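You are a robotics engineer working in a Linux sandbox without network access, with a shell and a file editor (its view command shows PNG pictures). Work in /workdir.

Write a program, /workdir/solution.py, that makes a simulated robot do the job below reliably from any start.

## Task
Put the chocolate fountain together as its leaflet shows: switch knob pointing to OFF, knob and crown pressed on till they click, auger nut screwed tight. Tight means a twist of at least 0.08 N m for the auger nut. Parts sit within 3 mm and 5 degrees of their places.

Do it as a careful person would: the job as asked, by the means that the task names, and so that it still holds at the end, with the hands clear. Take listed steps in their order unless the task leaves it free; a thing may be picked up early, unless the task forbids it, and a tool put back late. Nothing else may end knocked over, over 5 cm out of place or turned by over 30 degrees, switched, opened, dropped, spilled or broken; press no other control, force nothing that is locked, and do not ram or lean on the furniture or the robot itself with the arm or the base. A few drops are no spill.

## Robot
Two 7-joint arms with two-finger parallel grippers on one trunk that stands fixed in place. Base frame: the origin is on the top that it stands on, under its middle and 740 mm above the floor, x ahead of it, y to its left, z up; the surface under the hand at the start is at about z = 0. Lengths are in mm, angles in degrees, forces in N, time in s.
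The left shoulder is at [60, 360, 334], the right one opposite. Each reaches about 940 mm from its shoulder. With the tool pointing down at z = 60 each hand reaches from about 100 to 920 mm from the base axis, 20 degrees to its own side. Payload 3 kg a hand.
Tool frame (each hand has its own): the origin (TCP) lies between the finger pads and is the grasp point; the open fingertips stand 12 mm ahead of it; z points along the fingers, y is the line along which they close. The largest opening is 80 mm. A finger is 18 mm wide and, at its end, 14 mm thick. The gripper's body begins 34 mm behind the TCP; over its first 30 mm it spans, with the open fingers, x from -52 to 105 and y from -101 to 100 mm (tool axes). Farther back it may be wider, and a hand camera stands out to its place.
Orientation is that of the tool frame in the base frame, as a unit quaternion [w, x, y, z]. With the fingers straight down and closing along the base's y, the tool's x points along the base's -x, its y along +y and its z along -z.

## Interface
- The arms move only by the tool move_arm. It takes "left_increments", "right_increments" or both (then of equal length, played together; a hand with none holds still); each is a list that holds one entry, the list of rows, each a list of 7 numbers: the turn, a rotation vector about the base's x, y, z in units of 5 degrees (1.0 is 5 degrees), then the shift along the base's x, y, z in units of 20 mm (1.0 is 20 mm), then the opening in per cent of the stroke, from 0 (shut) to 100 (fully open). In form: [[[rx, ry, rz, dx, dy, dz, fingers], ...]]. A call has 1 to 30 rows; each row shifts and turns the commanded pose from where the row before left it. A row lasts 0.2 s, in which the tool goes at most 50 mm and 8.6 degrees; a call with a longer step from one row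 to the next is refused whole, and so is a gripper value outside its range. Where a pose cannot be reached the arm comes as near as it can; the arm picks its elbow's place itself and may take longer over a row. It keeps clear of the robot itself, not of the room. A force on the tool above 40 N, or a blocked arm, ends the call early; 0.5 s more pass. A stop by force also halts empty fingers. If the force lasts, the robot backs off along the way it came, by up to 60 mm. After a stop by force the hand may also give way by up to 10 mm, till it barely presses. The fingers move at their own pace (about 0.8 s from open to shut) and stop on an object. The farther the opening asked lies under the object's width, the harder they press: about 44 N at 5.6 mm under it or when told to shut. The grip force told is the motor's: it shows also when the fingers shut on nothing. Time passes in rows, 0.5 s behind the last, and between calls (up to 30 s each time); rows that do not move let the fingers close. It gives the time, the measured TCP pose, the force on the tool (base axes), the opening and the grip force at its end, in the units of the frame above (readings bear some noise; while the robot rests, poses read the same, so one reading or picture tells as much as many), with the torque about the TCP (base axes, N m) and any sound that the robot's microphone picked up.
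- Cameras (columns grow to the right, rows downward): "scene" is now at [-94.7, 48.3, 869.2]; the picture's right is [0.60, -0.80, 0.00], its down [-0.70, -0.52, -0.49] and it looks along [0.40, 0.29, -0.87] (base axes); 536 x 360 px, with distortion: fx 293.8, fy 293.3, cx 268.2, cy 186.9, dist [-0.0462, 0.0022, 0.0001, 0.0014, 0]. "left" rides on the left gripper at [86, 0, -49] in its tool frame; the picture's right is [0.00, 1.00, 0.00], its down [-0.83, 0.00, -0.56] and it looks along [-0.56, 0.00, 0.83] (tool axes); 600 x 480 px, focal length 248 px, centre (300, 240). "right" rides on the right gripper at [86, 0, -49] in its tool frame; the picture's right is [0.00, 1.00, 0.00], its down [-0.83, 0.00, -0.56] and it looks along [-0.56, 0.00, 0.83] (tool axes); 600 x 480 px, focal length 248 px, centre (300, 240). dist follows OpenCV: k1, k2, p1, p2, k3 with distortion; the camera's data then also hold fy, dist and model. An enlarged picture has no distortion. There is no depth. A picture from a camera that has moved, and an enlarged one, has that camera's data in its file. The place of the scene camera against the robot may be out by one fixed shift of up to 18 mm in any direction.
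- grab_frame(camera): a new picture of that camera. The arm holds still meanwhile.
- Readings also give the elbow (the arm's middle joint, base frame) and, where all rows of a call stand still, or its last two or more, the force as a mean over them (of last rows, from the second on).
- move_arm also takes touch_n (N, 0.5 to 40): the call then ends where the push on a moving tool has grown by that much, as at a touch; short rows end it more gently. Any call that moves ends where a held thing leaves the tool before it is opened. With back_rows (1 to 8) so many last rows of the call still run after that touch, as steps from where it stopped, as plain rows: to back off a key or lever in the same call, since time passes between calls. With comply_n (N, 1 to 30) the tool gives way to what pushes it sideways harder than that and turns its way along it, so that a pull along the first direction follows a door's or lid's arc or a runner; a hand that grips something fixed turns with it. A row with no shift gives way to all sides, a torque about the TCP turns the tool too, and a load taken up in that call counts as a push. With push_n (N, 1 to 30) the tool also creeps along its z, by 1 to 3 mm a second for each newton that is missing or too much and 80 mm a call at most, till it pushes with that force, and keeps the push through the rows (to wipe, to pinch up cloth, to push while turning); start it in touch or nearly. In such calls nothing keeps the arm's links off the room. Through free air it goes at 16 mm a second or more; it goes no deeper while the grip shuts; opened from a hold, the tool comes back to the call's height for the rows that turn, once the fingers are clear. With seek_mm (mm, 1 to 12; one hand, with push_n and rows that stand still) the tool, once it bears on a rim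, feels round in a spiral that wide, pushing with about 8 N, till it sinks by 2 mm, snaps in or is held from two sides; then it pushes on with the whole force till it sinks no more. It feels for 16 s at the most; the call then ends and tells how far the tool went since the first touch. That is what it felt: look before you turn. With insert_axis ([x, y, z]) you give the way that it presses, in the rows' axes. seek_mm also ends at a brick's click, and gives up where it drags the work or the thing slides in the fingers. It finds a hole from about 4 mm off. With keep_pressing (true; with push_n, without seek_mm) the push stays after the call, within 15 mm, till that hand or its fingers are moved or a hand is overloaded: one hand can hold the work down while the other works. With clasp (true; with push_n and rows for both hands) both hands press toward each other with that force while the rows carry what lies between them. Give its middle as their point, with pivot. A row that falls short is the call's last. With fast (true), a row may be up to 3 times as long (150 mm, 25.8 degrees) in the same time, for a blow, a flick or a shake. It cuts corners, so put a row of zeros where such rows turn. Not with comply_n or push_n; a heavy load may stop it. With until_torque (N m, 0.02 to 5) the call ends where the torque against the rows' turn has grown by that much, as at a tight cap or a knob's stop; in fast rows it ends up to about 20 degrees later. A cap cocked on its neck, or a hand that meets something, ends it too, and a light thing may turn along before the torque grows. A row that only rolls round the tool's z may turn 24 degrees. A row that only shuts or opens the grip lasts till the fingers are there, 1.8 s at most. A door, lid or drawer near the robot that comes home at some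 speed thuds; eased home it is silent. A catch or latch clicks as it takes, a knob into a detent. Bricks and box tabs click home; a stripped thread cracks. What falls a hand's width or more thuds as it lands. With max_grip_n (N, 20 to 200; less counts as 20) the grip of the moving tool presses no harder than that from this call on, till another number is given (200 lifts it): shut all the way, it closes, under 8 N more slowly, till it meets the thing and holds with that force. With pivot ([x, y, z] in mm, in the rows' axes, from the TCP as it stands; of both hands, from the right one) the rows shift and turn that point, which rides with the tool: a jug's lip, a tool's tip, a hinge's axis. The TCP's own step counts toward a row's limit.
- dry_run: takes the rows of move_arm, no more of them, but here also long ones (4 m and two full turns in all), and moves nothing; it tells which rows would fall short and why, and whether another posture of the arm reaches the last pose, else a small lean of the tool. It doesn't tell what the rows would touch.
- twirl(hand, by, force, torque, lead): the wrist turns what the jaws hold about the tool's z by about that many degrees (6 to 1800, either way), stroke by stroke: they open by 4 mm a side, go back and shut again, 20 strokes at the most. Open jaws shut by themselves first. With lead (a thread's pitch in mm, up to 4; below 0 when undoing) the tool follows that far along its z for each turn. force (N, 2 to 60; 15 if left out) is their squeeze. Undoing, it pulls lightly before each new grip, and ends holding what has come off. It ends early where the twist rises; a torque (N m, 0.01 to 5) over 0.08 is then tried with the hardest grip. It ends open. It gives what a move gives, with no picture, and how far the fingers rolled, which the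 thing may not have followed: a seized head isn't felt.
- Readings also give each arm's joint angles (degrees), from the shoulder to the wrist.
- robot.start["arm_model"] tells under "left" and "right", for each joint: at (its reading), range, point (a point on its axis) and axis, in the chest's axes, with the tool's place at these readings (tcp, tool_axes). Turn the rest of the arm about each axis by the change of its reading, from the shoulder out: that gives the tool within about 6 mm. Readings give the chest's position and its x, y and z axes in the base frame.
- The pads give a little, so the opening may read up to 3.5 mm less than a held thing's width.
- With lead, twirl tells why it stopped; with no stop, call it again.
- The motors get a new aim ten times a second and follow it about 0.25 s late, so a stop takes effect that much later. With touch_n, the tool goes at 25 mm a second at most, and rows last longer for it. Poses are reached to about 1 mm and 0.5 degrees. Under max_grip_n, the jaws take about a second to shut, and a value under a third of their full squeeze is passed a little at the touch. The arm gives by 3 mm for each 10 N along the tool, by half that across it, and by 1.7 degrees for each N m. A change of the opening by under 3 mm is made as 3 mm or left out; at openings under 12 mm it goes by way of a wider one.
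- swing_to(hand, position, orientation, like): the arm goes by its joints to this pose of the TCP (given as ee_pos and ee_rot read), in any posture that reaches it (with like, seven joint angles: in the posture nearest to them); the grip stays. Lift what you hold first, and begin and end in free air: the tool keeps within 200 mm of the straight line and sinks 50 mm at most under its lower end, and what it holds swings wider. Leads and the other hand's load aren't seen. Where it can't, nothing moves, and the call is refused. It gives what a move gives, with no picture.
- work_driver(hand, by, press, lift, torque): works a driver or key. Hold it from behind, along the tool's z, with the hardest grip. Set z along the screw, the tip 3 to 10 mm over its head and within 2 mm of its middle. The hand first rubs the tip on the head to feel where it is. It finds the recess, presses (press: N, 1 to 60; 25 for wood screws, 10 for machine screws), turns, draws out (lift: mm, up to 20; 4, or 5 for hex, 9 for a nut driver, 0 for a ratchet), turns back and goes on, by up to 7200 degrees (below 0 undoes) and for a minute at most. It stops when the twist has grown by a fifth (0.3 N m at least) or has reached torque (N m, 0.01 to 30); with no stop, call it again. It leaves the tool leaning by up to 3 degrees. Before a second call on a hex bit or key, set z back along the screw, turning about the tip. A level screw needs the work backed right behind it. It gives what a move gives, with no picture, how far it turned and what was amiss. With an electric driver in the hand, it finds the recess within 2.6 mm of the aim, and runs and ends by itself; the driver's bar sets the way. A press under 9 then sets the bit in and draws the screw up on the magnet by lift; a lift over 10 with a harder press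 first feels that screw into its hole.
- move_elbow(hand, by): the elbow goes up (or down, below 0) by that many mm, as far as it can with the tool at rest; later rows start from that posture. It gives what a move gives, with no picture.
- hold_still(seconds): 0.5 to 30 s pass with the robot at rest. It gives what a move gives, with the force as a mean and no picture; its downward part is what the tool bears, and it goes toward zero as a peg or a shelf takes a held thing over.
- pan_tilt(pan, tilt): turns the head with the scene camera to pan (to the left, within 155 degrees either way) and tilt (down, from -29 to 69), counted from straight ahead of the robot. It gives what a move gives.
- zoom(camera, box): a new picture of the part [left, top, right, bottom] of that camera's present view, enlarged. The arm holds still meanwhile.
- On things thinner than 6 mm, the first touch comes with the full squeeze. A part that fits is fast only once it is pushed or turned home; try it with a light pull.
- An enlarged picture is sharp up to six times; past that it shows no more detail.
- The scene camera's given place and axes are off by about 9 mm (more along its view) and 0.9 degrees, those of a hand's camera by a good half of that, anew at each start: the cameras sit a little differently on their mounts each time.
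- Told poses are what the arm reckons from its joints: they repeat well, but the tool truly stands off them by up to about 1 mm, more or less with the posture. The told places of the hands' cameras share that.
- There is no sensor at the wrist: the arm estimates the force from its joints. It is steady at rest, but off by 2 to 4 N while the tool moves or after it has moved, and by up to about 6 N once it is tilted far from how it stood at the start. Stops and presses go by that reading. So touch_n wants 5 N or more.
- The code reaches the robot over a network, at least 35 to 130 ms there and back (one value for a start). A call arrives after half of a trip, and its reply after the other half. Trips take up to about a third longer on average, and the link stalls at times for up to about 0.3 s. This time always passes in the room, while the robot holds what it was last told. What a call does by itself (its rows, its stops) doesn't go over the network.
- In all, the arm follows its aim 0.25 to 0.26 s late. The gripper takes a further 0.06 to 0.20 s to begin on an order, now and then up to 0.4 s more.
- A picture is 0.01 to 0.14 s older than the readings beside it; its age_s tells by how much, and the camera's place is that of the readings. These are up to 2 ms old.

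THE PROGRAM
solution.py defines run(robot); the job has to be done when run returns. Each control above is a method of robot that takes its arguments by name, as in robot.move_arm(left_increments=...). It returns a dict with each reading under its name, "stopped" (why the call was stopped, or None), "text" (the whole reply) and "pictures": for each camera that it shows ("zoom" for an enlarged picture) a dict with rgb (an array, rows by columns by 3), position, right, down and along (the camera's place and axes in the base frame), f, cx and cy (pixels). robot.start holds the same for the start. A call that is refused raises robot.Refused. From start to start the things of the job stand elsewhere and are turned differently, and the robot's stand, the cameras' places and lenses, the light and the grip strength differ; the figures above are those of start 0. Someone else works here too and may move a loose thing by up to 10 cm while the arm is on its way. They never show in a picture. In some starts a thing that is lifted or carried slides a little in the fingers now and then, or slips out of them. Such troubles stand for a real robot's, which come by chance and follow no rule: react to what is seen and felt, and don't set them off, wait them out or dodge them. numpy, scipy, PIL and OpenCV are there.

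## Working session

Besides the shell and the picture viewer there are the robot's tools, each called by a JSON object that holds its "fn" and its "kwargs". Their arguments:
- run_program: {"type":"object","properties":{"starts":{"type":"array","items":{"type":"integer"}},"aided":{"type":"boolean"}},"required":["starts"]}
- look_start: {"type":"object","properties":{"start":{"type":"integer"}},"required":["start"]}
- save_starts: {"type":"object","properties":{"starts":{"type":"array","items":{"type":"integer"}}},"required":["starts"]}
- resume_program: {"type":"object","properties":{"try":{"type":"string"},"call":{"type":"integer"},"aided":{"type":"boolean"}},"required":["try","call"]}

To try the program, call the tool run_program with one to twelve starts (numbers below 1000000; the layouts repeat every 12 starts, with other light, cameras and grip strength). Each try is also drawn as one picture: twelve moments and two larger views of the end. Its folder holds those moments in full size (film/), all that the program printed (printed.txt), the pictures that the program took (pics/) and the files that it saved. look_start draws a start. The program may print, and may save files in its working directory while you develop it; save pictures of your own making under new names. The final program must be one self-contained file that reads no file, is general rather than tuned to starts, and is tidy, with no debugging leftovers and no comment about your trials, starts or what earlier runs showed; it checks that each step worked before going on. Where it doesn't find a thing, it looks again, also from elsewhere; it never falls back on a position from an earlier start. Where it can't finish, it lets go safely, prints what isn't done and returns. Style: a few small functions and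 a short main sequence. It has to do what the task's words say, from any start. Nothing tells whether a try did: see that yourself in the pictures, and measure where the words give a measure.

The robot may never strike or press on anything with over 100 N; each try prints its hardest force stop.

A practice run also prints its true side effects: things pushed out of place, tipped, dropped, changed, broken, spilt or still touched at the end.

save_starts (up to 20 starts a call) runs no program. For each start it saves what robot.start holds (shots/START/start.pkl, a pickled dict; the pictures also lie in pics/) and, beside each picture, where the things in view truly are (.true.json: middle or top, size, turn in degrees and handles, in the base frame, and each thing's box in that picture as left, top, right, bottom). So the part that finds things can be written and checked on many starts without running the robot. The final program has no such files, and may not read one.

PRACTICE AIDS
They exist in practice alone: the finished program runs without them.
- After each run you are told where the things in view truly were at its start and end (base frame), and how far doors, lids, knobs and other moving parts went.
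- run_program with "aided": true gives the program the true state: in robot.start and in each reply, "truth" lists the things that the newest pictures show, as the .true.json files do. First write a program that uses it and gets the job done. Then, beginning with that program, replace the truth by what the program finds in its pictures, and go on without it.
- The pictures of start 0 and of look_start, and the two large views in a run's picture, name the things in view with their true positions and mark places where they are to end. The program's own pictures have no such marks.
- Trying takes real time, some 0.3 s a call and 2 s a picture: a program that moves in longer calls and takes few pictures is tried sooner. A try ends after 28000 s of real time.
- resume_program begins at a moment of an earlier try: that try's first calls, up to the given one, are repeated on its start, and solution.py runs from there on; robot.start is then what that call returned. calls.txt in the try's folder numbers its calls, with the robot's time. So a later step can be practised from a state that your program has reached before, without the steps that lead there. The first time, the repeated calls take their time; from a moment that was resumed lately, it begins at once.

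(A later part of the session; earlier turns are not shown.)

View /workdir/v/scenes.png

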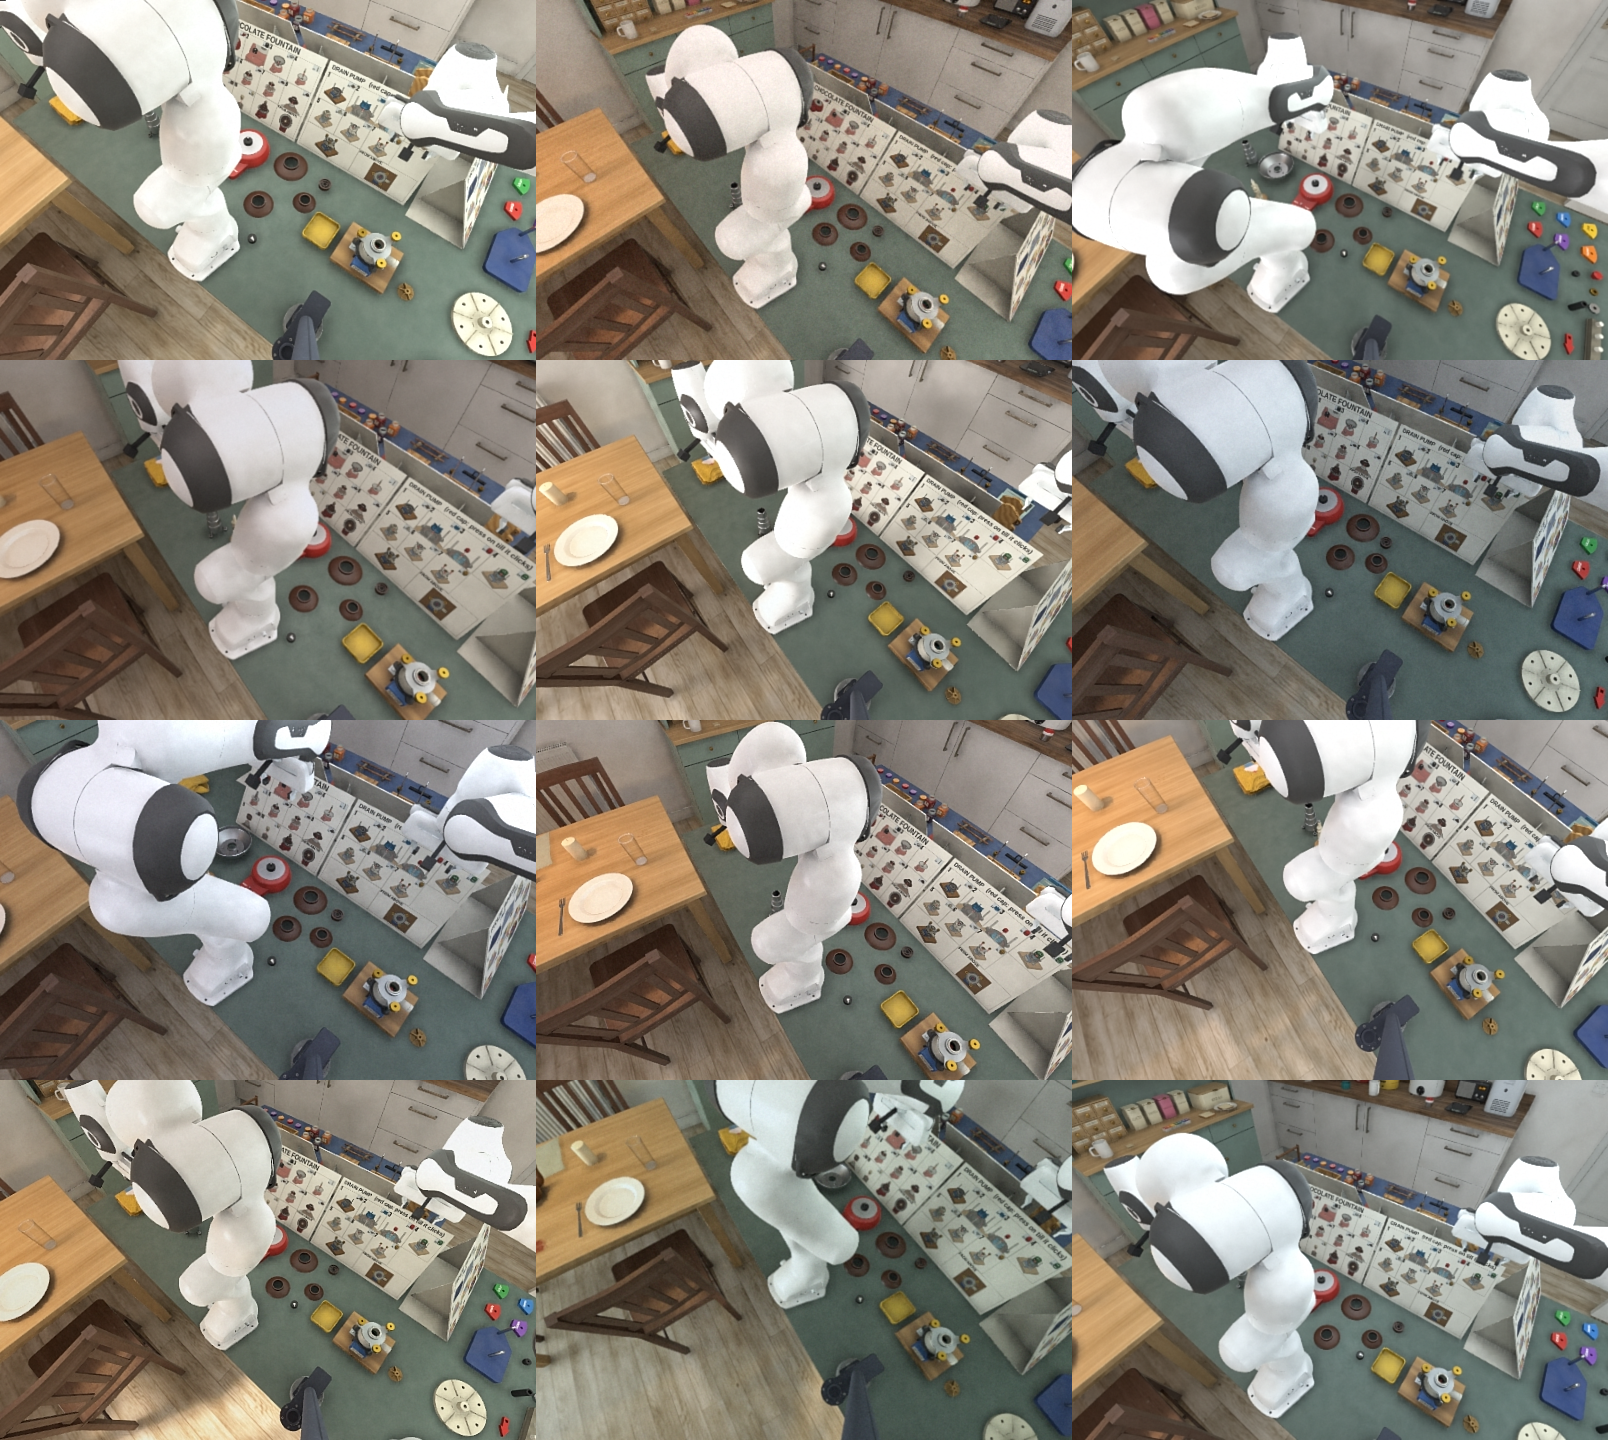

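```bash
cd /workdir; python3 - <<'E'
import json,pickle
names=['fountain base','steel basin','auger','tower','large tier','medium tier','small tier','switch knob','crown','auger nut']
D={}
for i in range(12):
    T={}
    for c in ['scene','left','right']:
        for t in json.load(open(f'shots/{i}/pics/000_{c}.true.json'))['things']:
            T[t['name']]=t
    D[i]=T
alln=set()
for i in D: alln|=set(D[i])
print(alln)
for n in names+sorted(alln-set(names)):
    print(n)
    for i in range(12):
        t=D[i].get(n)
        if t: print('  ',i,t['centre'],t['size'],t['yaw'],t['tilt'], {k:v for k,v in t.items() if k not in ('name','centre','size','yaw','tilt','box','foot_top_z')})
for i in range(12):
    s=pickle.load(open(f'shots/{i}/start.pkl','rb'))
    print(i,s['left_ee_pos'],s['left_ee_rot'],s['left_joint angles'],s['right_ee_pos'],s['head pan, tilt'], s['pictures']['left']['f'])
E
```

```text
{'pump housing', 'feeder leaflet', 'auger nut', 'large tier', 'pump leaflet', 'fountain base', 'thumb nut', 'steel basin', 'pump motor', 'prize wheel leaflet', 'small tier', 'auger', 'crown', 'medium tier', 'switch knob', 'fountain leaflet', 'gable', 'clamp ring', 'drying stand', 'tower'}
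fountain base
   0 [334.0, 467.0, 40.0] [150.0, 205.0, 80.0] -92.0 0 {}
   1 [345.0, 480.0, 40.0] [150.0, 205.0, 80.0] -94.0 0 {}
   2 [357.0, 466.0, 40.0] [150.0, 205.0, 80.0] -89.0 0 {}
   3 [357.0, 477.0, 40.0] [150.0, 205.0, 80.0] -96.0 0 {}
   4 [351.0, 479.0, 40.0] [150.0, 205.0, 80.0] -96.0 0 {}
   5 [355.0, 470.0, 40.0] [150.0, 205.0, 80.0] -87.0 0 {}
   6 [354.0, 481.0, 40.0] [150.0, 205.0, 80.0] -94.0 0 {}
   7 [338.0, 490.0, 40.0] [150.0, 205.0, 80.0] -90.0 0 {}
   8 [316.0, 471.0, 40.0] [150.0, 205.0, 80.0] -91.0 0 {}
   9 [351.0, 480.0, 40.0] [150.0, 205.0, 80.0] -91.0 0 {}
   10 [355.0, 476.0, 40.0] [150.0, 205.0, 80.0] -85.0 0 {}
   11 [355.0, 481.0, 40.0] [150.0, 205.0, 80.0] -89.0 0 {}
steel basin
   0 [385.0, 690.0, 22.0] [160.0, 160.0, 44.0] -65.0 0 {}
   1 [385.0, 690.0, 22.0] [160.0, 160.0, 44.0] -65.0 0 {}
   2 [385.0, 690.0, 22.0] [160.0, 160.0, 44.0] -65.0 0 {}
   3 [385.0, 690.0, 22.0] [160.0, 160.0, 44.0] -65.0 0 {}
   4 [385.0, 690.0, 22.0] [160.0, 160.0, 44.0] -65.0 0 {}
   5 [385.0, 690.0, 22.0] [160.0, 160.0, 44.0] -65.0 0 {}
   6 [385.0, 690.0, 22.0] [160.0, 160.0, 44.0] -65.0 0 {}
   7 [385.0, 690.0, 22.0] [160.0, 160.0, 44.0] -65.0 0 {}
   8 [385.0, 690.0, 22.0] [160.0, 160.0, 44.0] -65.0 0 {}
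   9 [385.0, 692.0, 22.0] [160.0, 160.0, 44.0] -68.0 0 {}
   10 [381.0, 703.0, 22.0] [160.0, 160.0, 44.0] -72.0 0 {}
   11 [385.0, 690.0, 22.0] [160.0, 160.0, 44.0] -65.0 0 {}
auger
   0 [199.0, 650.0, 79.0] [24.0, 24.0, 134.0] -86.0 0 {}
   1 [223.0, 688.0, 79.0] [24.0, 24.0, 134.0] -52.0 0 {}
   2 [219.0, 636.0, 79.0] [24.0, 24.0, 134.0] -93.0 0 {}
   3 [174.0, 642.0, 79.0] [24.0, 24.0, 134.0] -59.0 0 {}
   4 [233.0, 641.0, 79.0] [24.0, 24.0, 134.0] -64.0 0 {}
   5 [192.0, 628.0, 79.0] [24.0, 24.0, 134.0] -78.0 0 {}
   7 [220.0, 659.0, 79.0] [24.0, 24.0, 134.0] -71.0 0 {}
   8 [181.0, 654.0, 79.0] [24.0, 24.0, 134.0] -81.0 0 {}
   9 [215.0, 649.0, 79.0] [24.0, 24.0, 134.0] -76.0 0 {}
   11 [147.0, 621.0, 79.0] [24.0, 24.0, 134.0] -42.0 0 {}
tower
   0 [236.0, 808.0, 65.0] [75.0, 69.0, 130.0] -31.0 0 {}
   1 [121.0, 655.0, 65.0] [75.0, 69.0, 130.0] -57.0 0 {}
   2 [367.0, 831.0, 65.0] [75.0, 69.0, 130.0] -39.0 0 {}
   3 [133.0, 739.0, 65.0] [75.0, 69.0, 130.0] -3.0 0 {}
   4 [140.0, 680.0, 65.0] [75.0, 69.0, 130.0] -16.0 0 {}
   5 [314.0, 837.0, 65.0] [75.0, 69.0, 130.0] -58.0 0 {}
   7 [116.0, 635.0, 65.0] [75.0, 69.0, 130.0] -36.0 0 {}
   8 [202.0, 754.0, 65.0] [75.0, 69.0, 130.0] -71.0 0 {}
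   9 [201.0, 794.0, 65.0] [75.0, 69.0, 130.0] -52.0 0 {}
   11 [222.0, 766.0, 65.0] [75.0, 69.0, 130.0] -42.0 0 {}
large tier
   0 [400.0, 310.0, 13.0] [120.0, 120.0, 26.0] -90.0 0 {}
   1 [400.0, 310.0, 13.0] [120.0, 120.0, 26.0] -90.0 0 {}
   2 [400.0, 310.0, 13.0] [120.0, 120.0, 26.0] -90.0 0 {}
   3 [400.0, 310.0, 13.0] [120.0, 120.0, 26.0] -90.0 0 {}
   4 [400.0, 310.0, 13.0] [120.0, 120.0, 26.0] -90.0 0 {}
   5 [400.0, 310.0, 13.0] [120.0, 120.0, 26.0] -90.0 0 {}
   6 [400.0, 310.0, 13.0] [120.0, 120.0, 26.0] -90.0 0 {}
   7 [386.0, 336.0, 13.0] [120.0, 120.0, 26.0] -92.0 0 {}
   8 [404.0, 312.0, 13.0] [120.0, 120.0, 26.0] -94.0 0 {}
   9 [400.0, 313.0, 13.0] [120.0, 120.0, 26.0] -94.0 0 {}
   10 [400.0, 310.0, 13.0] [120.0, 120.0, 26.0] -90.0 0 {}
   11 [390.0, 316.0, 13.0] [120.0, 120.0, 26.0] -85.0 0 {}
medium tier
   0 [217.0, 311.0, 13.0] [98.0, 98.0, 25.0] -100.0 0 {}
   1 [269.0, 330.0, 13.0] [98.0, 98.0, 25.0] -95.0 0 {}
   2 [208.0, 315.0, 13.0] [98.0, 98.0, 25.0] -103.0 0 {}
   3 [215.0, 317.0, 13.0] [98.0, 98.0, 25.0] -82.0 0 {}
   4 [263.0, 315.0, 13.0] [98.0, 98.0, 25.0] -80.0 0 {}
   5 [258.0, 304.0, 13.0] [98.0, 98.0, 25.0] -85.0 0 {}
   6 [261.0, 298.0, 13.0] [98.0, 98.0, 25.0] -89.0 0 {}
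   7 [195.0, 337.0, 13.0] [98.0, 98.0, 25.0] -87.0 0 {}
   8 [250.0, 327.0, 13.0] [98.0, 98.0, 25.0] -90.0 0 {}
   9 [232.0, 315.0, 13.0] [98.0, 98.0, 25.0] -77.0 0 {}
   10 [234.0, 307.0, 13.0] [98.0, 98.0, 25.0] -102.0 0 {}
   11 [221.0, 333.0, 13.0] [98.0, 98.0, 25.0] -98.0 0 {}
small tier
   0 [310.0, 195.0, 12.0] [76.0, 76.0, 24.0] -90.0 0 {}
   1 [310.0, 195.0, 12.0] [76.0, 76.0, 24.0] -90.0 0 {}
   2 [310.0, 195.0, 12.0] [76.0, 76.0, 24.0] -90.0 0 {}
   3 [310.0, 195.0, 12.0] [76.0, 76.0, 24.0] -90.0 0 {}
   4 [310.0, 195.0, 12.0] [76.0, 76.0, 24.0] -90.0 0 {}
   5 [310.0, 195.0, 12.0] [76.0, 76.0, 24.0] -90.0 0 {}
   6 [310.0, 195.0, 12.0] [76.0, 76.0, 24.0] -90.0 0 {}
   7 [301.0, 213.0, 12.0] [76.0, 76.0, 24.0] -96.0 0 {}
   8 [310.0, 195.0, 12.0] [76.0, 76.0, 24.0] -90.0 0 {}
   9 [310.0, 195.0, 12.0] [76.0, 76.0, 24.0] -90.0 0 {}
   10 [310.0, 195.0, 12.0] [76.0, 76.0, 24.0] -90.0 0 {}
   11 [310.0, 195.0, 12.0] [76.0, 76.0, 24.0] -90.0 0 {}
switch knob
   0 [110.0, 253.0, 9.0] [28.0, 28.0, 17.0] -20.0 0 {}
   1 [170.0, 248.0, 9.0] [28.0, 28.0, 17.0] 8.0 0 {}
   2 [208.0, 216.0, 9.0] [28.0, 28.0, 17.0] -46.0 0 {}
   3 [100.0, 240.0, 9.0] [28.0, 28.0, 17.0] 0.0 0 {}
   4 [168.0, 284.0, 9.0] [28.0, 28.0, 17.0] -39.0 0 {}
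   5 [133.0, 256.0, 9.0] [28.0, 28.0, 17.0] -13.0 0 {}
   6 [140.0, 257.0, 9.0] [28.0, 28.0, 17.0] -24.0 0 {}
   7 [135.0, 210.0, 9.0] [28.0, 28.0, 17.0] -33.0 0 {}
   8 [126.0, 226.0, 9.0] [28.0, 28.0, 17.0] -22.0 0 {}
   9 [215.0, 218.0, 9.0] [28.0, 28.0, 17.0] -48.0 0 {}
   10 [163.0, 190.0, 9.0] [28.0, 28.0, 17.0] -35.0 0 {}
   11 [231.0, 196.0, 9.0] [28.0, 28.0, 17.0] 4.0 0 {}
crown
   0 [402.0, 175.0, 9.0] [41.0, 41.0, 18.0] -70.0 0 {}
   1 [416.0, 200.0, 9.0] [41.0, 41.0, 18.0] -81.0 0 {}
   2 [449.0, 161.0, 9.0] [41.0, 41.0, 18.0] -75.0 0 {}
   3 [439.0, 185.0, 9.0] [41.0, 41.0, 18.0] -76.0 0 {}
   4 [446.0, 157.0, 9.0] [41.0, 41.0, 18.0] -67.0 0 {}
   5 [391.0, 209.0, 9.0] [41.0, 41.0, 18.0] -82.0 0 {}
   6 [408.0, 202.0, 9.0] [41.0, 41.0, 18.0] -92.0 0 {}
   7 [418.0, 232.0, 9.0] [41.0, 41.0, 18.0] -108.0 0 {}
   8 [392.0, 152.0, 9.0] [41.0, 41.0, 18.0] -55.0 0 {}
   9 [439.0, 192.0, 9.0] [41.0, 41.0, 18.0] -95.0 0 {}
   10 [440.0, 188.0, 9.0] [41.0, 41.0, 18.0] -73.0 0 {}
   11 [403.0, 138.0, 9.0] [41.0, 41.0, 18.0] -91.0 0 {}
auger nut
   0 [175.0, 554.0, 12.0] [24.0, 24.0, 24.0] -99.0 0 {}
   1 [185.0, 471.0, 12.0] [24.0, 24.0, 24.0] -77.0 0 {}
   3 [189.0, 508.0, 12.0] [24.0, 24.0, 24.0] -119.0 0 {}
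   4 [194.0, 560.0, 12.0] [24.0, 24.0, 24.0] -106.0 0 {}
   5 [190.0, 501.0, 12.0] [24.0, 24.0, 24.0] -107.0 0 {}
   8 [205.0, 581.0, 12.0] [24.0, 24.0, 24.0] -103.0 0 {}
   9 [154.0, 492.0, 12.0] [24.0, 24.0, 24.0] -67.0 0 {}
   11 [174.0, 524.0, 12.0] [24.0, 24.0, 24.0] -102.0 0 {}
clamp ring
   0 [265.0, -39.0, 116.0] [97.0, 108.0, 15.0] -90.0 0 {}
   1 [265.0, -39.0, 116.0] [97.0, 108.0, 15.0] -90.0 0 {}
   2 [265.0, -39.0, 116.0] [97.0, 108.0, 15.0] -90.0 0 {}
   3 [265.0, -39.0, 116.0] [97.0, 108.0, 15.0] -90.0 0 {}
   5 [265.0, -39.0, 116.0] [97.0, 108.0, 15.0] -90.0 0 {}
   6 [265.0, -39.0, 116.0] [97.0, 108.0, 15.0] -90.0 0 {}
   7 [265.0, -39.0, 116.0] [97.0, 108.0, 15.0] -90.0 0 {}
   8 [265.0, -39.0, 116.0] [97.0, 108.0, 15.0] -90.0 0 {}
   9 [265.0, -39.0, 116.0] [97.0, 108.0, 15.0] -90.0 0 {}
   10 [265.0, -39.0, 116.0] [97.0, 108.0, 15.0] -90.0 0 {}
   11 [265.0, -39.0, 116.0] [97.0, 108.0, 15.0] -90.0 0 {}
drying stand
   1 [223.0, 688.0, 12.0] [56.0, 56.0, 24.0] -72.0 0 {}
   3 [174.0, 642.0, 12.0] [56.0, 56.0, 24.0] -79.0 0 {}
   4 [233.0, 641.0, 12.0] [56.0, 56.0, 24.0] -84.0 0 {}
   7 [220.0, 659.0, 12.0] [56.0, 56.0, 24.0] -91.0 0 {}
   9 [215.0, 649.0, 12.0] [56.0, 56.0, 24.0] -96.0 0 {}
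   11 [147.0, 621.0, 12.0] [56.0, 56.0, 24.0] -62.0 0 {}
feeder leaflet
   10 [791.0, 320.0, 133.0] [420.0, 193.0, 265.0] 90.0 0 {}
fountain leaflet
   2 [589.0, 570.0, 133.0] [420.0, 193.0, 265.0] -90.0 0 {}
   6 [589.0, 570.0, 133.0] [420.0, 193.0, 265.0] -90.0 0 {}
   10 [589.0, 570.0, 133.0] [420.0, 193.0, 265.0] -90.0 0 {}
gable
   4 [953.0, 90.0, 66.0] [12.0, 150.0, 119.0] 180.0 0 {}
prize wheel leaflet
   1 [675.0, -187.0, 133.0] [420.0, 193.0, 265.0] 0.0 0 {}
   3 [675.0, -187.0, 133.0] [420.0, 193.0, 265.0] 0.0 0 {}
   4 [675.0, -187.0, 133.0] [420.0, 193.0, 265.0] 0.0 0 {}
   5 [675.0, -187.0, 133.0] [420.0, 193.0, 265.0] 0.0 0 {}
   6 [675.0, -187.0, 133.0] [420.0, 193.0, 265.0] 0.0 0 {}
   7 [675.0, -187.0, 133.0] [420.0, 193.0, 265.0] 0.0 0 {}
   9 [675.0, -186.0, 133.0] [420.0, 193.0, 265.0] 0.0 0 {}
   10 [675.0, -186.0, 133.0] [420.0, 193.0, 265.0] 0.0 0 {}
   11 [675.0, -187.0, 133.0] [420.0, 193.0, 265.0] 0.0 0 {}
pump housing
   0 [265.0, -67.0, 97.0] [108.0, 75.0, 61.0] -90.0 0 {}
   2 [265.0, -67.0, 97.0] [108.0, 75.0, 61.0] -90.0 0 {}
   5 [265.0, -67.0, 97.0] [108.0, 75.0, 61.0] -90.0 0 {}
   6 [265.0, -67.0, 97.0] [108.0, 75.0, 61.0] -90.0 0 {}
   7 [265.0, -67.0, 97.0] [108.0, 75.0, 61.0] -90.0 0 {}
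   8 [265.0, -67.0, 97.0] [108.0, 75.0, 61.0] -90.0 0 {}
   10 [265.0, -67.0, 97.0] [108.0, 75.0, 61.0] -90.0 0 {}
pump leaflet
   0 [589.0, 140.0, 133.0] [420.0, 193.0, 265.0] -90.0 0 {}
   1 [589.0, 140.0, 133.0] [420.0, 193.0, 265.0] -90.0 0 {}
   2 [589.0, 140.0, 133.0] [420.0, 193.0, 265.0] -90.0 0 {}
   3 [589.0, 140.0, 133.0] [420.0, 193.0, 265.0] -90.0 0 {}
   4 [589.0, 140.0, 133.0] [420.0, 193.0, 265.0] -90.0 0 {}
   5 [589.0, 140.0, 133.0] [420.0, 193.0, 265.0] -90.0 0 {}
   6 [589.0, 140.0, 133.0] [420.0, 193.0, 265.0] -90.0 0 {}
   7 [589.0, 140.0, 133.0] [420.0, 193.0, 265.0] -90.0 0 {}
   8 [589.0, 140.0, 133.0] [420.0, 193.0, 265.0] -90.0 0 {}
   9 [589.0, 140.0, 133.0] [420.0, 193.0, 265.0] -90.0 0 {}
   10 [589.0, 140.0, 133.0] [420.0, 193.0, 265.0] -90.0 0 {}
   11 [589.0, 140.0, 133.0] [420.0, 193.0, 265.0] -90.0 0 {}
pump motor
   6 [265.0, -50.0, 61.0] [170.0, 140.0, 121.0] -90.0 0 {}
thumb nut
   0 [221.0, -76.0, 123.0] [24.0, 24.0, 21.0] -90.0 0 {}
   1 [265.0, 1.0, 123.0] [24.0, 24.0, 21.0] -90.0 0 {}
   2 [221.0, -76.0, 123.0] [24.0, 24.0, 21.0] -90.0 0 {}
   3 [265.0, 1.0, 123.0] [24.0, 24.0, 21.0] -90.0 0 {}
   4 [265.0, 1.0, 123.0] [24.0, 24.0, 21.0] -90.0 0 {}
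   5 [265.0, 1.0, 123.0] [24.0, 24.0, 21.0] -90.0 0 {}
   6 [221.0, -76.0, 123.0] [24.0, 24.0, 21.0] -90.0 0 {}
   7 [265.0, 1.0, 123.0] [24.0, 24.0, 21.0] -90.0 0 {}
   8 [221.0, -76.0, 123.0] [24.0, 24.0, 21.0] -90.0 0 {}
   9 [265.0, 1.0, 123.0] [24.0, 24.0, 21.0] -90.0 0 {}
   10 [221.0, -76.0, 123.0] [24.0, 24.0, 21.0] -90.0 0 {}
   11 [265.0, 1.0, 123.0] [24.0, 24.0, 21.0] -90.0 0 {}
0 [68.9, 779.6, 334.8] [0.0, 0.0, 1.0, 0.0] [-87.6, -22.3, -1.1, 141.6, -0.5, 60.8, -88.4] [484.7, 20.9, 258.9] [36.5, 60.5] 247.8
1 [68.3, 779.7, 257.7] [-0.001, 0.001, 1.0, 0.0] [-89.5, -16.1, 0.7, 148.2, 0.2, 48.0, -89.0] [561.9, 16.5, 285.9] [46.6, 52.8] 247.8
2 [368.5, 488.4, 346.8] [0.0, 0.0, 1.0, 0.0] [-21.3, -39.9, -1.2, 153.1, -0.8, 66.8, -21.9] [484.9, 12.4, 341.5] [31.8, 53.2] 247.8
3 [69.0, 780.0, 343.5] [0.0, 0.0, 1.0, 0.0] [-87.4, -22.8, -1.3, 140.7, -0.6, 62.1, -88.3] [562.1, 19.1, 357.9] [53.2, 55.5] 247.8
4 [69.2, 779.4, 329.2] [0.0, 0.001, 1.0, 0.0] [-87.8, -22.0, -0.9, 142.2, -0.5, 59.8, -88.5] [642.6, 5.3, 360.8] [51.8, 57.0] 247.8
5 [68.8, 779.9, 363.6] [0.0, 0.001, 1.0, 0.0] [-87.8, -23.7, -1.0, 138.4, -0.5, 65.2, -88.5] [579.8, 20.0, 259.5] [36.3, 60.6] 247.8
6 [415.1, 487.3, 363.7] [0.0, 0.0, 1.0, 0.0] [-18.7, -31.8, -1.0, 145.0, -0.5, 66.8, -19.3] [519.4, 65.5, 312.1] [43.1, 59.4] 247.8
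7 [69.0, 779.9, 264.5] [0.0, 0.0, 1.0, 0.0] [-89.4, -16.8, 0.6, 147.7, 0.2, 49.1, -89.0] [553.8, 1.1, 319.7] [58.3, 55.5] 247.8
8 [68.9, 779.6, 332.6] [0.0, 0.0, 1.0, 0.0] [-87.7, -22.2, -1.1, 141.8, -0.4, 60.4, -88.4] [484.7, 25.1, 279.9] [57.1, 64.3] 247.8
9 [69.1, 779.3, 363.4] [0.0, -0.001, 1.0, -0.001] [-87.7, -23.7, -1.0, 138.5, -0.4, 65.3, -88.3] [588.1, 59.8, 324.1] [40.8, 59.2] 247.8
10 [442.4, 505.5, 332.3] [0.0, 0.0, 1.0, 0.0] [-18.1, -24.1, -2.5, 143.6, -1.2, 60.5, -19.9] [579.7, 75.1, 335.4] [59.7, 65.7] 247.8
11 [69.4, 780.0, 326.3] [0.0, 0.001, 1.0, 0.0] [-87.9, -21.8, -0.8, 142.4, -0.4, 59.3, -88.5] [551.3, 16.7, 350.3] [35.8, 49.4] 247.8
```

```bash
cd /workdir; python3 - <<'E'
from PIL import Image
W=Image.new('RGB',(600*3,480*4))
for i in range(12):
    W.paste(Image.open(f'shots/{i}/pics/000_left.png'),(600*(i%3),480*(i//3)))
W.save('v/lefts.png')
E
```

```text
(no output)
```

View /workdir/v/lefts.png

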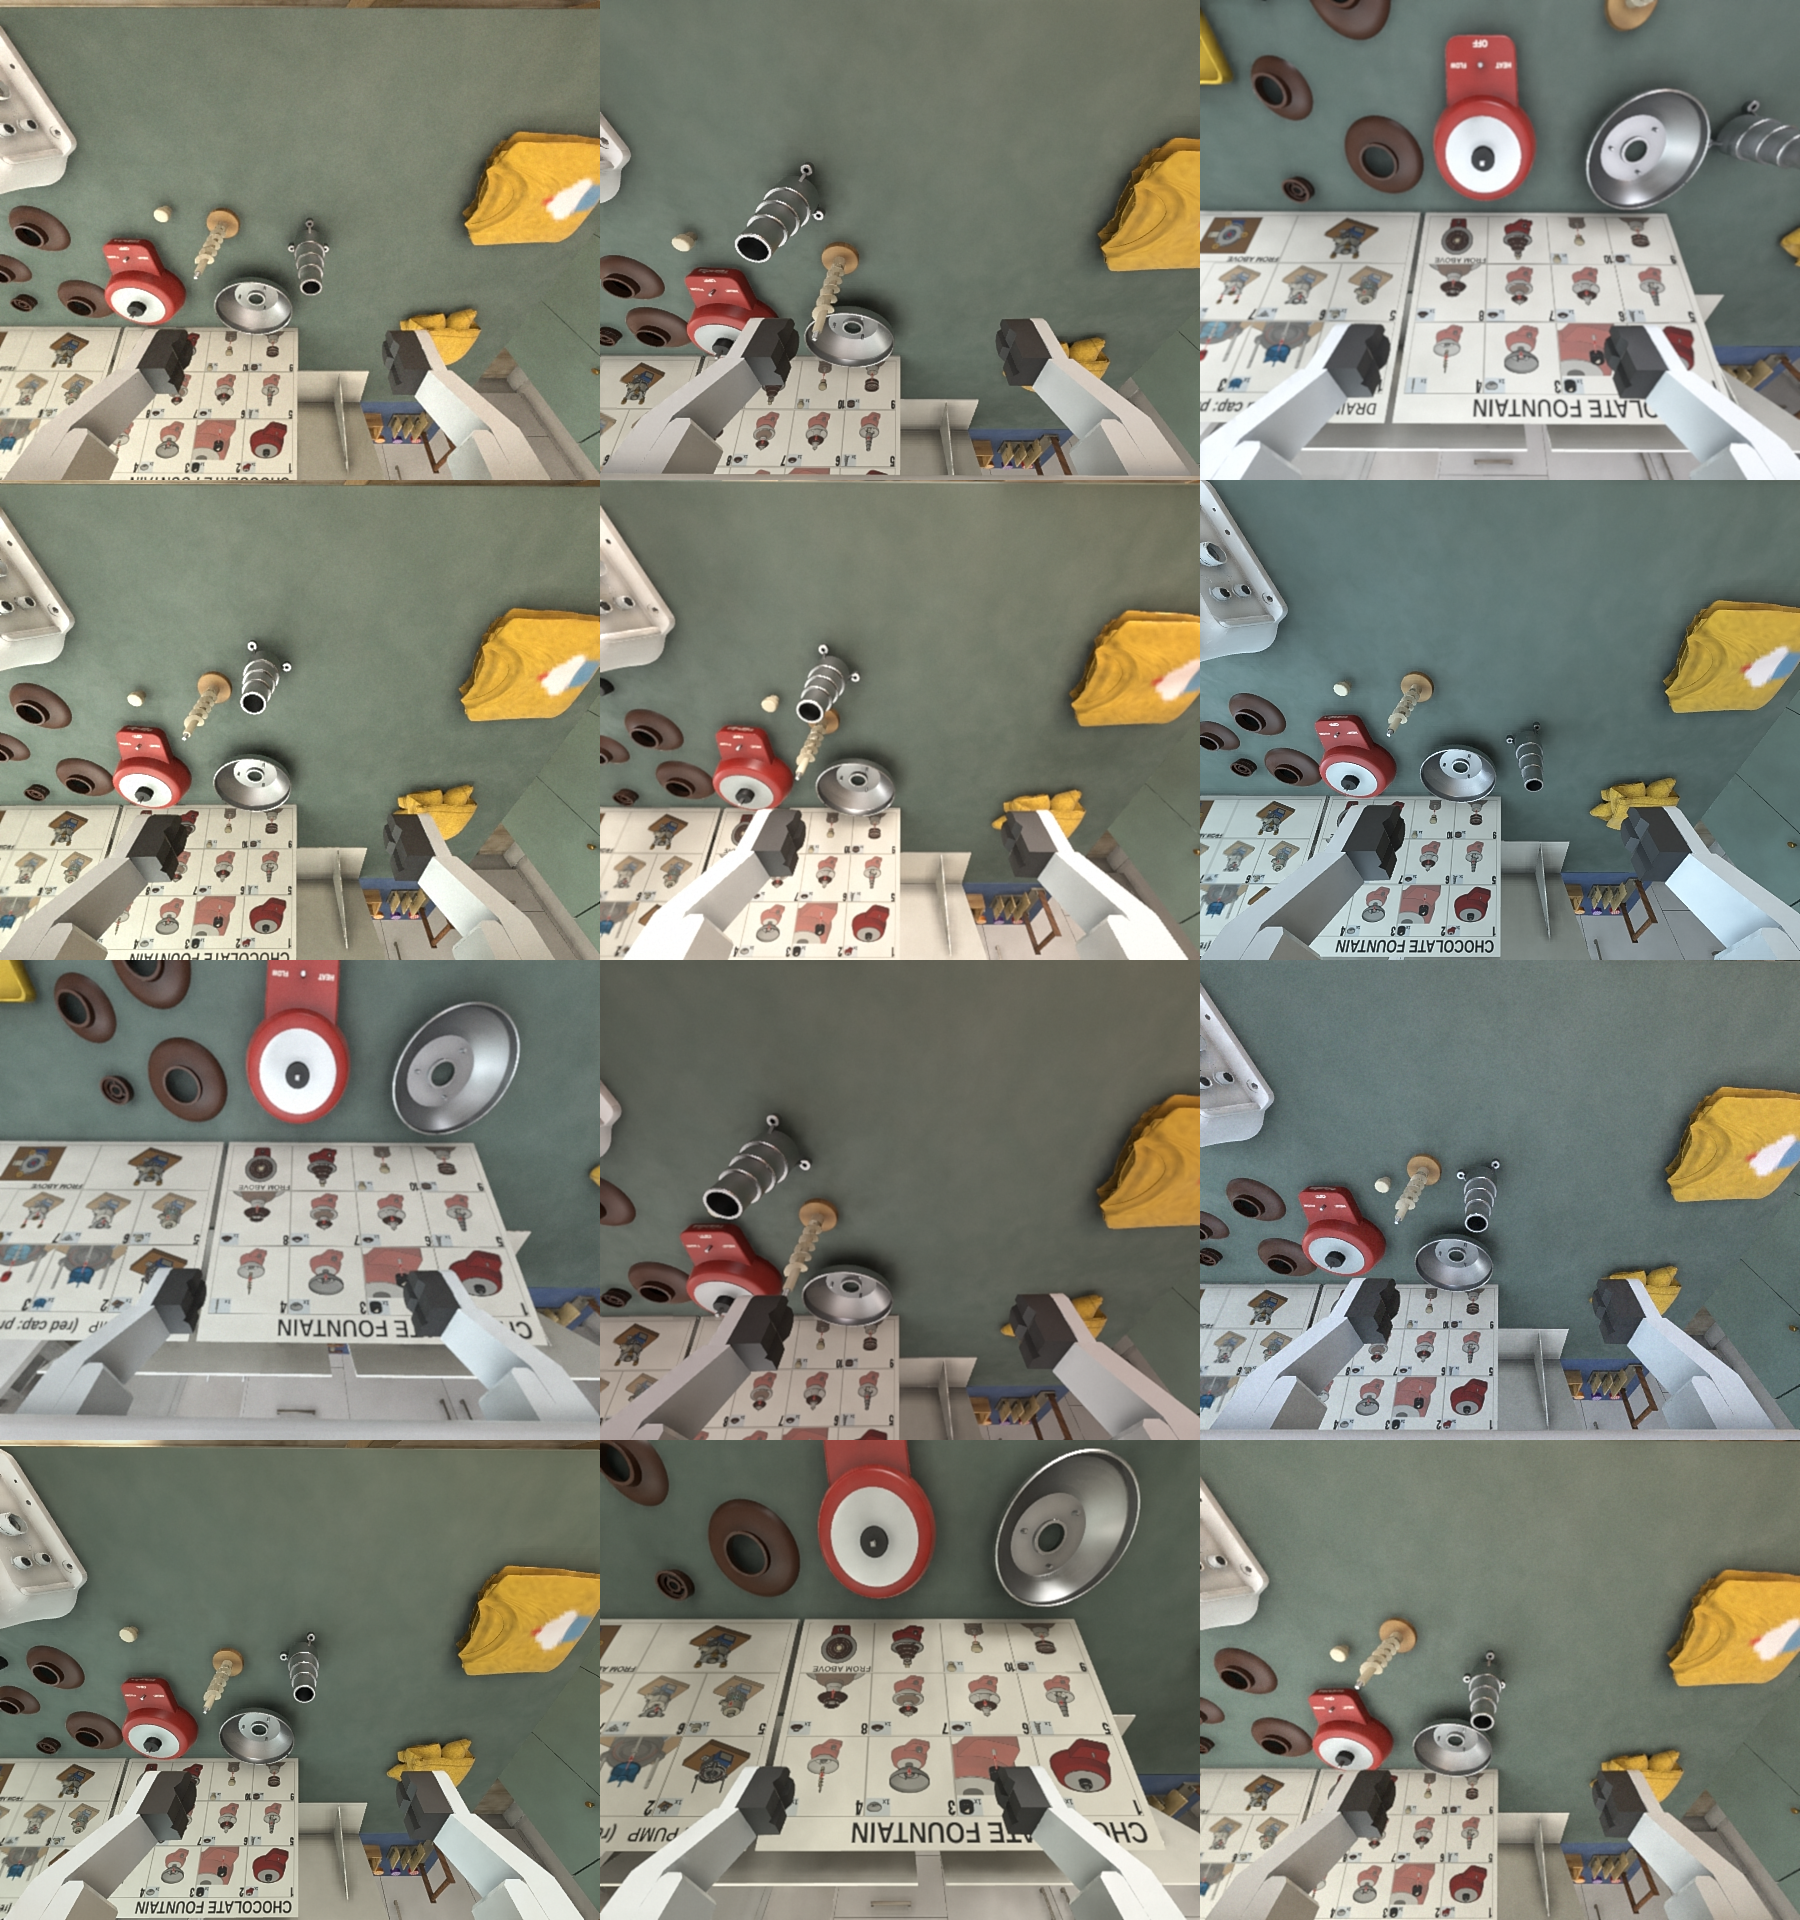

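```bash
cd /workdir; mkdir -p dev; cat > dev/base.py <<'E'
import numpy as np, cv2, pickle
from scipy.spatial.transform import Rotation as Rot

DOWN = Rot.from_quat([0, 1, 0, 0])
CAM_P = np.array([86., 0, -49])

def tool(yaw=0, pitch=0):
    return Rot.from_euler('z', yaw, degrees=True) * Rot.from_euler('y', -pitch, degrees=True) * DOWN

class Arm:
    def __init__(s, robot, side='left'):
        s.r, s.side = robot, side
        s.take(robot.start)
        s.grip = 100. * s.gap / 80
        s.grip = min(100., s.grip)
    def take(s, rep):
        if s.side + '_ee_pos' in rep:
            s.rep = rep
            s.p = np.array(rep[s.side + '_ee_pos'], float)
            q = rep[s.side + '_ee_rot']
            s.R = Rot.from_quat([q[1], q[2], q[3], q[0]])
            s.gap = rep[s.side + '_finger_gap']
            s.f = np.array(rep[s.side + '_wrist_force'], float)
        return rep
    def rows(s, rows, **kw):
        return s.take(s.r.move_arm(**{s.side + '_increments': [[list(map(float, r)) for r in rows]]}, **kw))
    def go(s, p=None, R=None, grip=None, step=35., rstep=7., hold=0, **kw):
        p = s.p if p is None else np.array(p, float)
        R = s.R if R is None else R
        if grip is not None: s.grip = grip
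        while True:
            d = p - s.p
            rv = np.degrees((R * s.R.inv()).as_rotvec())
            n = int(max(1, np.ceil(np.linalg.norm(d) / step), np.ceil(np.linalg.norm(rv) / rstep)))
            row = [*(rv / n / 5), *(d / n / 20), s.grip]
            m = min(n, 30 - hold)
            rep = s.rows([row] * m + [[0] * 6 + [s.grip]] * hold, **kw)
            if m == n or rep['stopped']: return rep
E
cat > dev/e1.py <<'E'
def run(robot):
    a = Arm(robot)
    rep = a.go([330, 570, 330], tool(0, 25))
    print(rep['text']); print(rep.keys(), rep['pictures'].keys())
    rep = robot.grab_frame(camera='left')
    print(rep['text']); print(rep.keys())
    for box in [[100,100,500,420],[100,100,300,260],[300,100,500,260],[100,260,300,420],[300,260,500,420]]:
        rep = robot.zoom(camera='left', box=box)
        print(rep['text'], {k:(v if k!='rgb' else v.shape) for k,v in rep['pictures']['zoom'].items()})
E
cat dev/base.py dev/e1.py > solution.py
```

```text
(no output)
```

{"fn": "run_program", "kwargs": {"starts": [2], "aided": true}}

```text
start 2: the program ran to its end; ended at 2 s after 7 calls; force stops 0; side effects: none; picture: runs/003_start2/film.png
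truly, at the start (base frame, mm): fountain base middle [357.0, 466.0, 40.0], turned -89.0 degrees; steel basin middle [385.0, 690.0, 22.0], turned -65.0 degrees; auger middle [219.0, 636.0, 79.0], turned -93.0 degrees; tower middle [367.0, 831.0, 65.0], turned -39.0 degrees; large tier middle [400.0, 310.0, 13.0], turned -90.0 degrees; medium tier middle [208.0, 315.0, 13.0], turned -103.0 degrees; small tier middle [310.0, 195.0, 12.0], turned -90.0 degrees; switch knob middle [208.0, 216.0, 9.0], turned -46.0 degrees; crown middle [449.0, 161.0, 9.0], turned -75.0 degrees; thumb nut middle [309.0, -76.0, 123.0], turned -90.0 degrees; pump leaflet middle [589.0, 140.0, 133.0], turned -90.0 degrees; thumb nut middle [265.0, 1.0, 123.0], turned -90.0 degrees; clamp ring middle [265.0, -39.0, 116.0], turned -90.0 degrees; pump housing middle [265.0, -67.0, 97.0], turned -90.0 degrees; fountain leaflet middle [589.0, 570.0, 133.0], turned -90.0 degrees; thumb nut middle [221.0, -76.0, 123.0], turned -90.0 degrees
truly, at the end (base frame, mm): fountain base middle [357.0, 466.0, 40.0], turned -89.0 degrees; steel basin middle [385.0, 690.0, 22.0], turned -65.0 degrees; auger middle [219.0, 636.0, 79.0], turned -93.0 degrees; tower middle [367.0, 831.0, 65.0], turned -39.0 degrees; large tier middle [400.0, 310.0, 13.0], turned -90.0 degrees; medium tier middle [208.0, 315.0, 13.0], turned -103.0 degrees; small tier middle [310.0, 195.0, 12.0], turned -90.0 degrees; switch knob middle [208.0, 216.0, 9.0], turned -46.0 degrees; crown middle [449.0, 161.0, 9.0], turned -75.0 degrees; thumb nut middle [309.0, -76.0, 123.0], turned -90.0 degrees; pump leaflet middle [589.0, 140.0, 133.0], turned -90.0 degrees; thumb nut middle [265.0, 1.0, 123.0], turned -90.0 degrees;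 clamp ring middle [265.0, -39.0, 116.0], turned -90.0 degrees; pump housing middle [265.0, -67.0, 97.0], turned -90.0 degrees; drying stand middle [219.0, 636.0, 12.0], turned -113.0 degrees; thumb nut middle [221.0, -76.0, 123.0], turned -90.0 degrees
t_ee_pos: [484.9, 12.4, 341.5]
right_ee_rot: [0.0, 0.0, 1.0, 0.0]
right_wrist_force: [-1.3, -0.1, 0.9]
right_torque: [-0.03, -0.12, -0.07]
right_finger_gap: 79.9
right_grip_force: 0.1
right_joint angles: [36.3, 2.6, 5.0, 113.9, -0.3, 63.5, 41.4]
right_elbow: [132.9, -296.9, 645.9]
left joints allow a turn about the tool's z of: [210.0, -210.0]
chest position: [-0.1, -0.0, 334.0]
chest axes: [[1.0, 0.0, 0.0], [0.0, 1.0, 0.0], [0.0, 0.0, 1.0]]
head pan, tilt: [31.8, 53.2]
dict_keys(['stopped', 'text', 't', 'left_ee_pos', 'left_ee_rot', 'left_wrist_force', 'left_torque', 'left_finger_gap', 'left_grip_force', 'left_joint angles', 'left_elbow', 'right_ee_pos', 'right_ee_rot', 'right_wrist_force', 'right_torque', 'right_finger_gap', 'right_grip_force', 'right_joint angles', 'right_elbow', "left joints allow a turn about the tool's z of", 'chest position', 'chest axes', 'head pan, tilt', 'truth', 'pictures']) dict_keys([])
taken
dict_keys(['stopped', 'text', 'taken', 'truth', 'pictures'])
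1.50 times; it has an f, cx and cy of its own {'position': array([231.9, 569.9, 338.6]), 'right': array([0.0028, 1.    , 0.0017]), 'down': array([ 0.5144, -0.0029,  0.8576]), 'along': array([ 0.8576, -0.0014, -0.5144]), 'f': 371.7, 'cx': 300.0, 'cy': 210.0, 'age_s': 0.026, 'rgb': (480, 600, 3)}
3.00 times; it has an f, cx and cy of its own {'position': array([231.9, 569.8, 338.6]), 'right': array([0.0024, 1.    , 0.0021]), 'down': array([ 0.5147, -0.003 ,  0.8574]), 'along': array([ 0.8574, -0.0009, -0.5147]), 'f': 743.3, 'cx': 600.0, 'cy': 420.0, 'age_s': 0.019, 'rgb': (480, 600, 3)}
3.00 times; it has an f, cx and cy of its own {'position': array([232. , 569.8, 338.6]), 'right': array([0.0022, 1.    , 0.0024]), 'down': array([ 0.515 , -0.0032,  0.8572]), 'along': array([ 8.572e-01, -6.000e-04, -5.150e-01]), 'f': 743.3, 'cx': 0.0, 'cy': 420.0, 'age_s': 0.022, 'rgb': (480, 600, 3)}
3.00 times; it has an f, cx and cy of its own {'position': array([232. , 569.6, 338.7]), 'right': array([0.0024, 1.    , 0.0026]), 'down': array([ 0.5153, -0.0034,  0.857 ]), 'along': array([ 8.570e-01, -6.000e-04, -5.153e-01]), 'f': 743.3, 'cx': 600.0, 'cy': -60.0, 'age_s': 0.048, 'rgb': (480, 600, 3)}
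3.00 times; it has an f, cx and cy of its own {'position': array([232. , 569.6, 338.7]), 'right': array([0.0025, 1.    , 0.0027]), 'down': array([ 0.5156, -0.0036,  0.8569]), 'along': array([ 8.569e-01, -6.000e-04, -5.156e-01]), 'f': 743.3, 'cx': 0.0, 'cy': -60.0, 'age_s': 0.024, 'rgb': (480, 600, 3)}
```

```bash
cd /workdir; ls -R runs/003_start2; cat runs/003_start2/calls.txt; head -40 runs/003_start2/printed.txt; python3 - <<'E'
from PIL import Image
import glob
f=sorted(glob.glob('runs/003_start2/pics/*zoom*.png'))
print(f)
W=Image.new('RGB',(1200,960))
for i,n in enumerate(f[1:]):
    W.paste(Image.open(n),(600*(i%2),480*(i//2)))
W.rotate(180).save('v/leaf.png')
E
```

```text
runs/003_start2:
calls.txt
film
film.png
pics
printed.txt
solution.py

runs/003_start2/film:
00_0s.png
01_0s.png
02_0s.png
03_0s.png
04_0s.png
05_0s.png
06_2s.png
07_2s.png
08_2s.png
09_2s.png
10_2s.png
11_2s.png

runs/003_start2/pics:
000_left.json
000_left.png
000_right.json
000_right.png
000_scene.json
000_scene.png
002_left.json
002_left.png
003_zoom.json
003_zoom.png
004_zoom.json
004_zoom.png
005_zoom.json
005_zoom.png
006_zoom.json
006_zoom.png
007_zoom.json
007_zoom.png
1 1.4 s move_arm
2 1.4 s grab_frame
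3 1.5 s zoom
4 1.6 s zoom
5 1.6 s zoom
6 1.7 s zoom
7 1.8 s zoom
t: 1.4
left_ee_pos: [329.9, 569.7, 330.3]
left_ee_rot: [0.216, 0.002, 0.976, 0.0]
left_wrist_force: [1.3, 0.0, 2.6]
left_torque: [-0.05, 0.21, -0.03]
left_finger_gap: 79.9
left_grip_force: 0.0
left_joint angles: [-24.9, -51.8, -20.6, 167.4, 0.0, 43.1, -41.0]
left_elbow: [-134.2, 302.2, 590.1]
right_ee_pos: [484.9, 12.4, 341.5]
right_ee_rot: [0.0, 0.0, 1.0, 0.0]
right_wrist_force: [-1.3, -0.1, 0.9]
right_torque: [-0.03, -0.12, -0.07]
right_finger_gap: 79.9
right_grip_force: 0.1
right_joint angles: [36.3, 2.6, 5.0, 113.9, -0.3, 63.5, 41.4]
right_elbow: [132.9, -296.9, 645.9]
left joints allow a turn about the tool's z of: [210.0, -210.0]
chest position: [-0.1, -0.0, 334.0]
chest axes: [[1.0, 0.0, 0.0], [0.0, 1.0, 0.0], [0.0, 0.0, 1.0]]
head pan, tilt: [31.8, 53.2]
dict_keys(['stopped', 'text', 't', 'left_ee_pos', 'left_ee_rot', 'left_wrist_force', 'left_torque', 'left_finger_gap', 'left_grip_force', 'left_joint angles', 'left_elbow', 'right_ee_pos', 'right_ee_rot', 'right_wrist_force', 'right_torque', 'right_finger_gap', 'right_grip_force', 'right_joint angles', 'right_elbow', "left joints allow a turn about the tool's z of", 'chest position', 'chest axes', 'head pan, tilt', 'truth', 'pictures']) dict_keys([])
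taken
dict_keys(['stopped', 'text', 'taken', 'truth', 'pictures'])
1.50 times; it has an f, cx and cy of its own {'position': array([231.9, 569.9, 338.6]), 'right': array([0.0028, 1.    , 0.0017]), 'down': array([ 0.5144, -0.0029,  0.8576]), 'along': array([ 0.8576, -0.0014, -0.5144]), 'f': 371.7, 'cx': 300.0, 'cy': 210.0, 'age_s': 0.026, 'rgb': (480, 600, 3)}
3.00 times; it has an f, cx and cy of its own {'position': array([231.9, 569.8, 338.6]), 'right': array([0.0024, 1.    , 0.0021]), 'down': array([ 0.5147, -0.003 ,  0.8574]), 'along': array([ 0.8574, -0.0009, -0.5147]), 'f': 743.3, 'cx': 600.0, 'cy': 420.0, 'age_s': 0.019, 'rgb': (480, 600, 3)}
3.00 times; it has an f, cx and cy of its own {'position': array([232. , 569.8, 338.6]), 'right': array([0.0022, 1.    , 0.0024]), 'down': array([ 0.515 , -0.0032,  0.8572]), 'along': array([ 8.572e-01, -6.000e-04, -5.150e-01]), 'f': 743.3, 'cx': 0.0, 'cy': 420.0, 'age_s': 0.022, 'rgb': (480, 600, 3)}
3.00 times; it has an f, cx and cy of its own {'position': array([232. , 569.6, 338.7]), 'right': array([0.0024, 1.    , 0.0026]), 'down': array([ 0.5153, -0.0034,  0.857 ]), 'along': array([ 8.570e-01, -6.000e-04, -5.153e-01]), 'f': 743.3, 'cx': 600.0, 'cy': -60.0, 'age_s': 0.048, 'rgb': (480, 600, 3)}
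3.00 times; it has an f, cx and cy of its own {'position': array([232. , 569.6, 338.7]), 'right': array([0.0025, 1.    , 0.0027]), 'down': array([ 0.5156, -0.0036,  0.8569]), 'along': array([ 8.569e-01, -6.000e-04, -5.156e-01]), 'f': 743.3, 'cx': 0.0, 'cy': -60.0, 'age_s': 0.024, 'rgb': (480, 600, 3)}
['runs/003_start2/pics/003_zoom.png', 'runs/003_start2/pics/004_zoom.png', 'runs/003_start2/pics/005_zoom.png', 'runs/003_start2/pics/006_zoom.png', 'runs/003_start2/pics/007_zoom.png']
```

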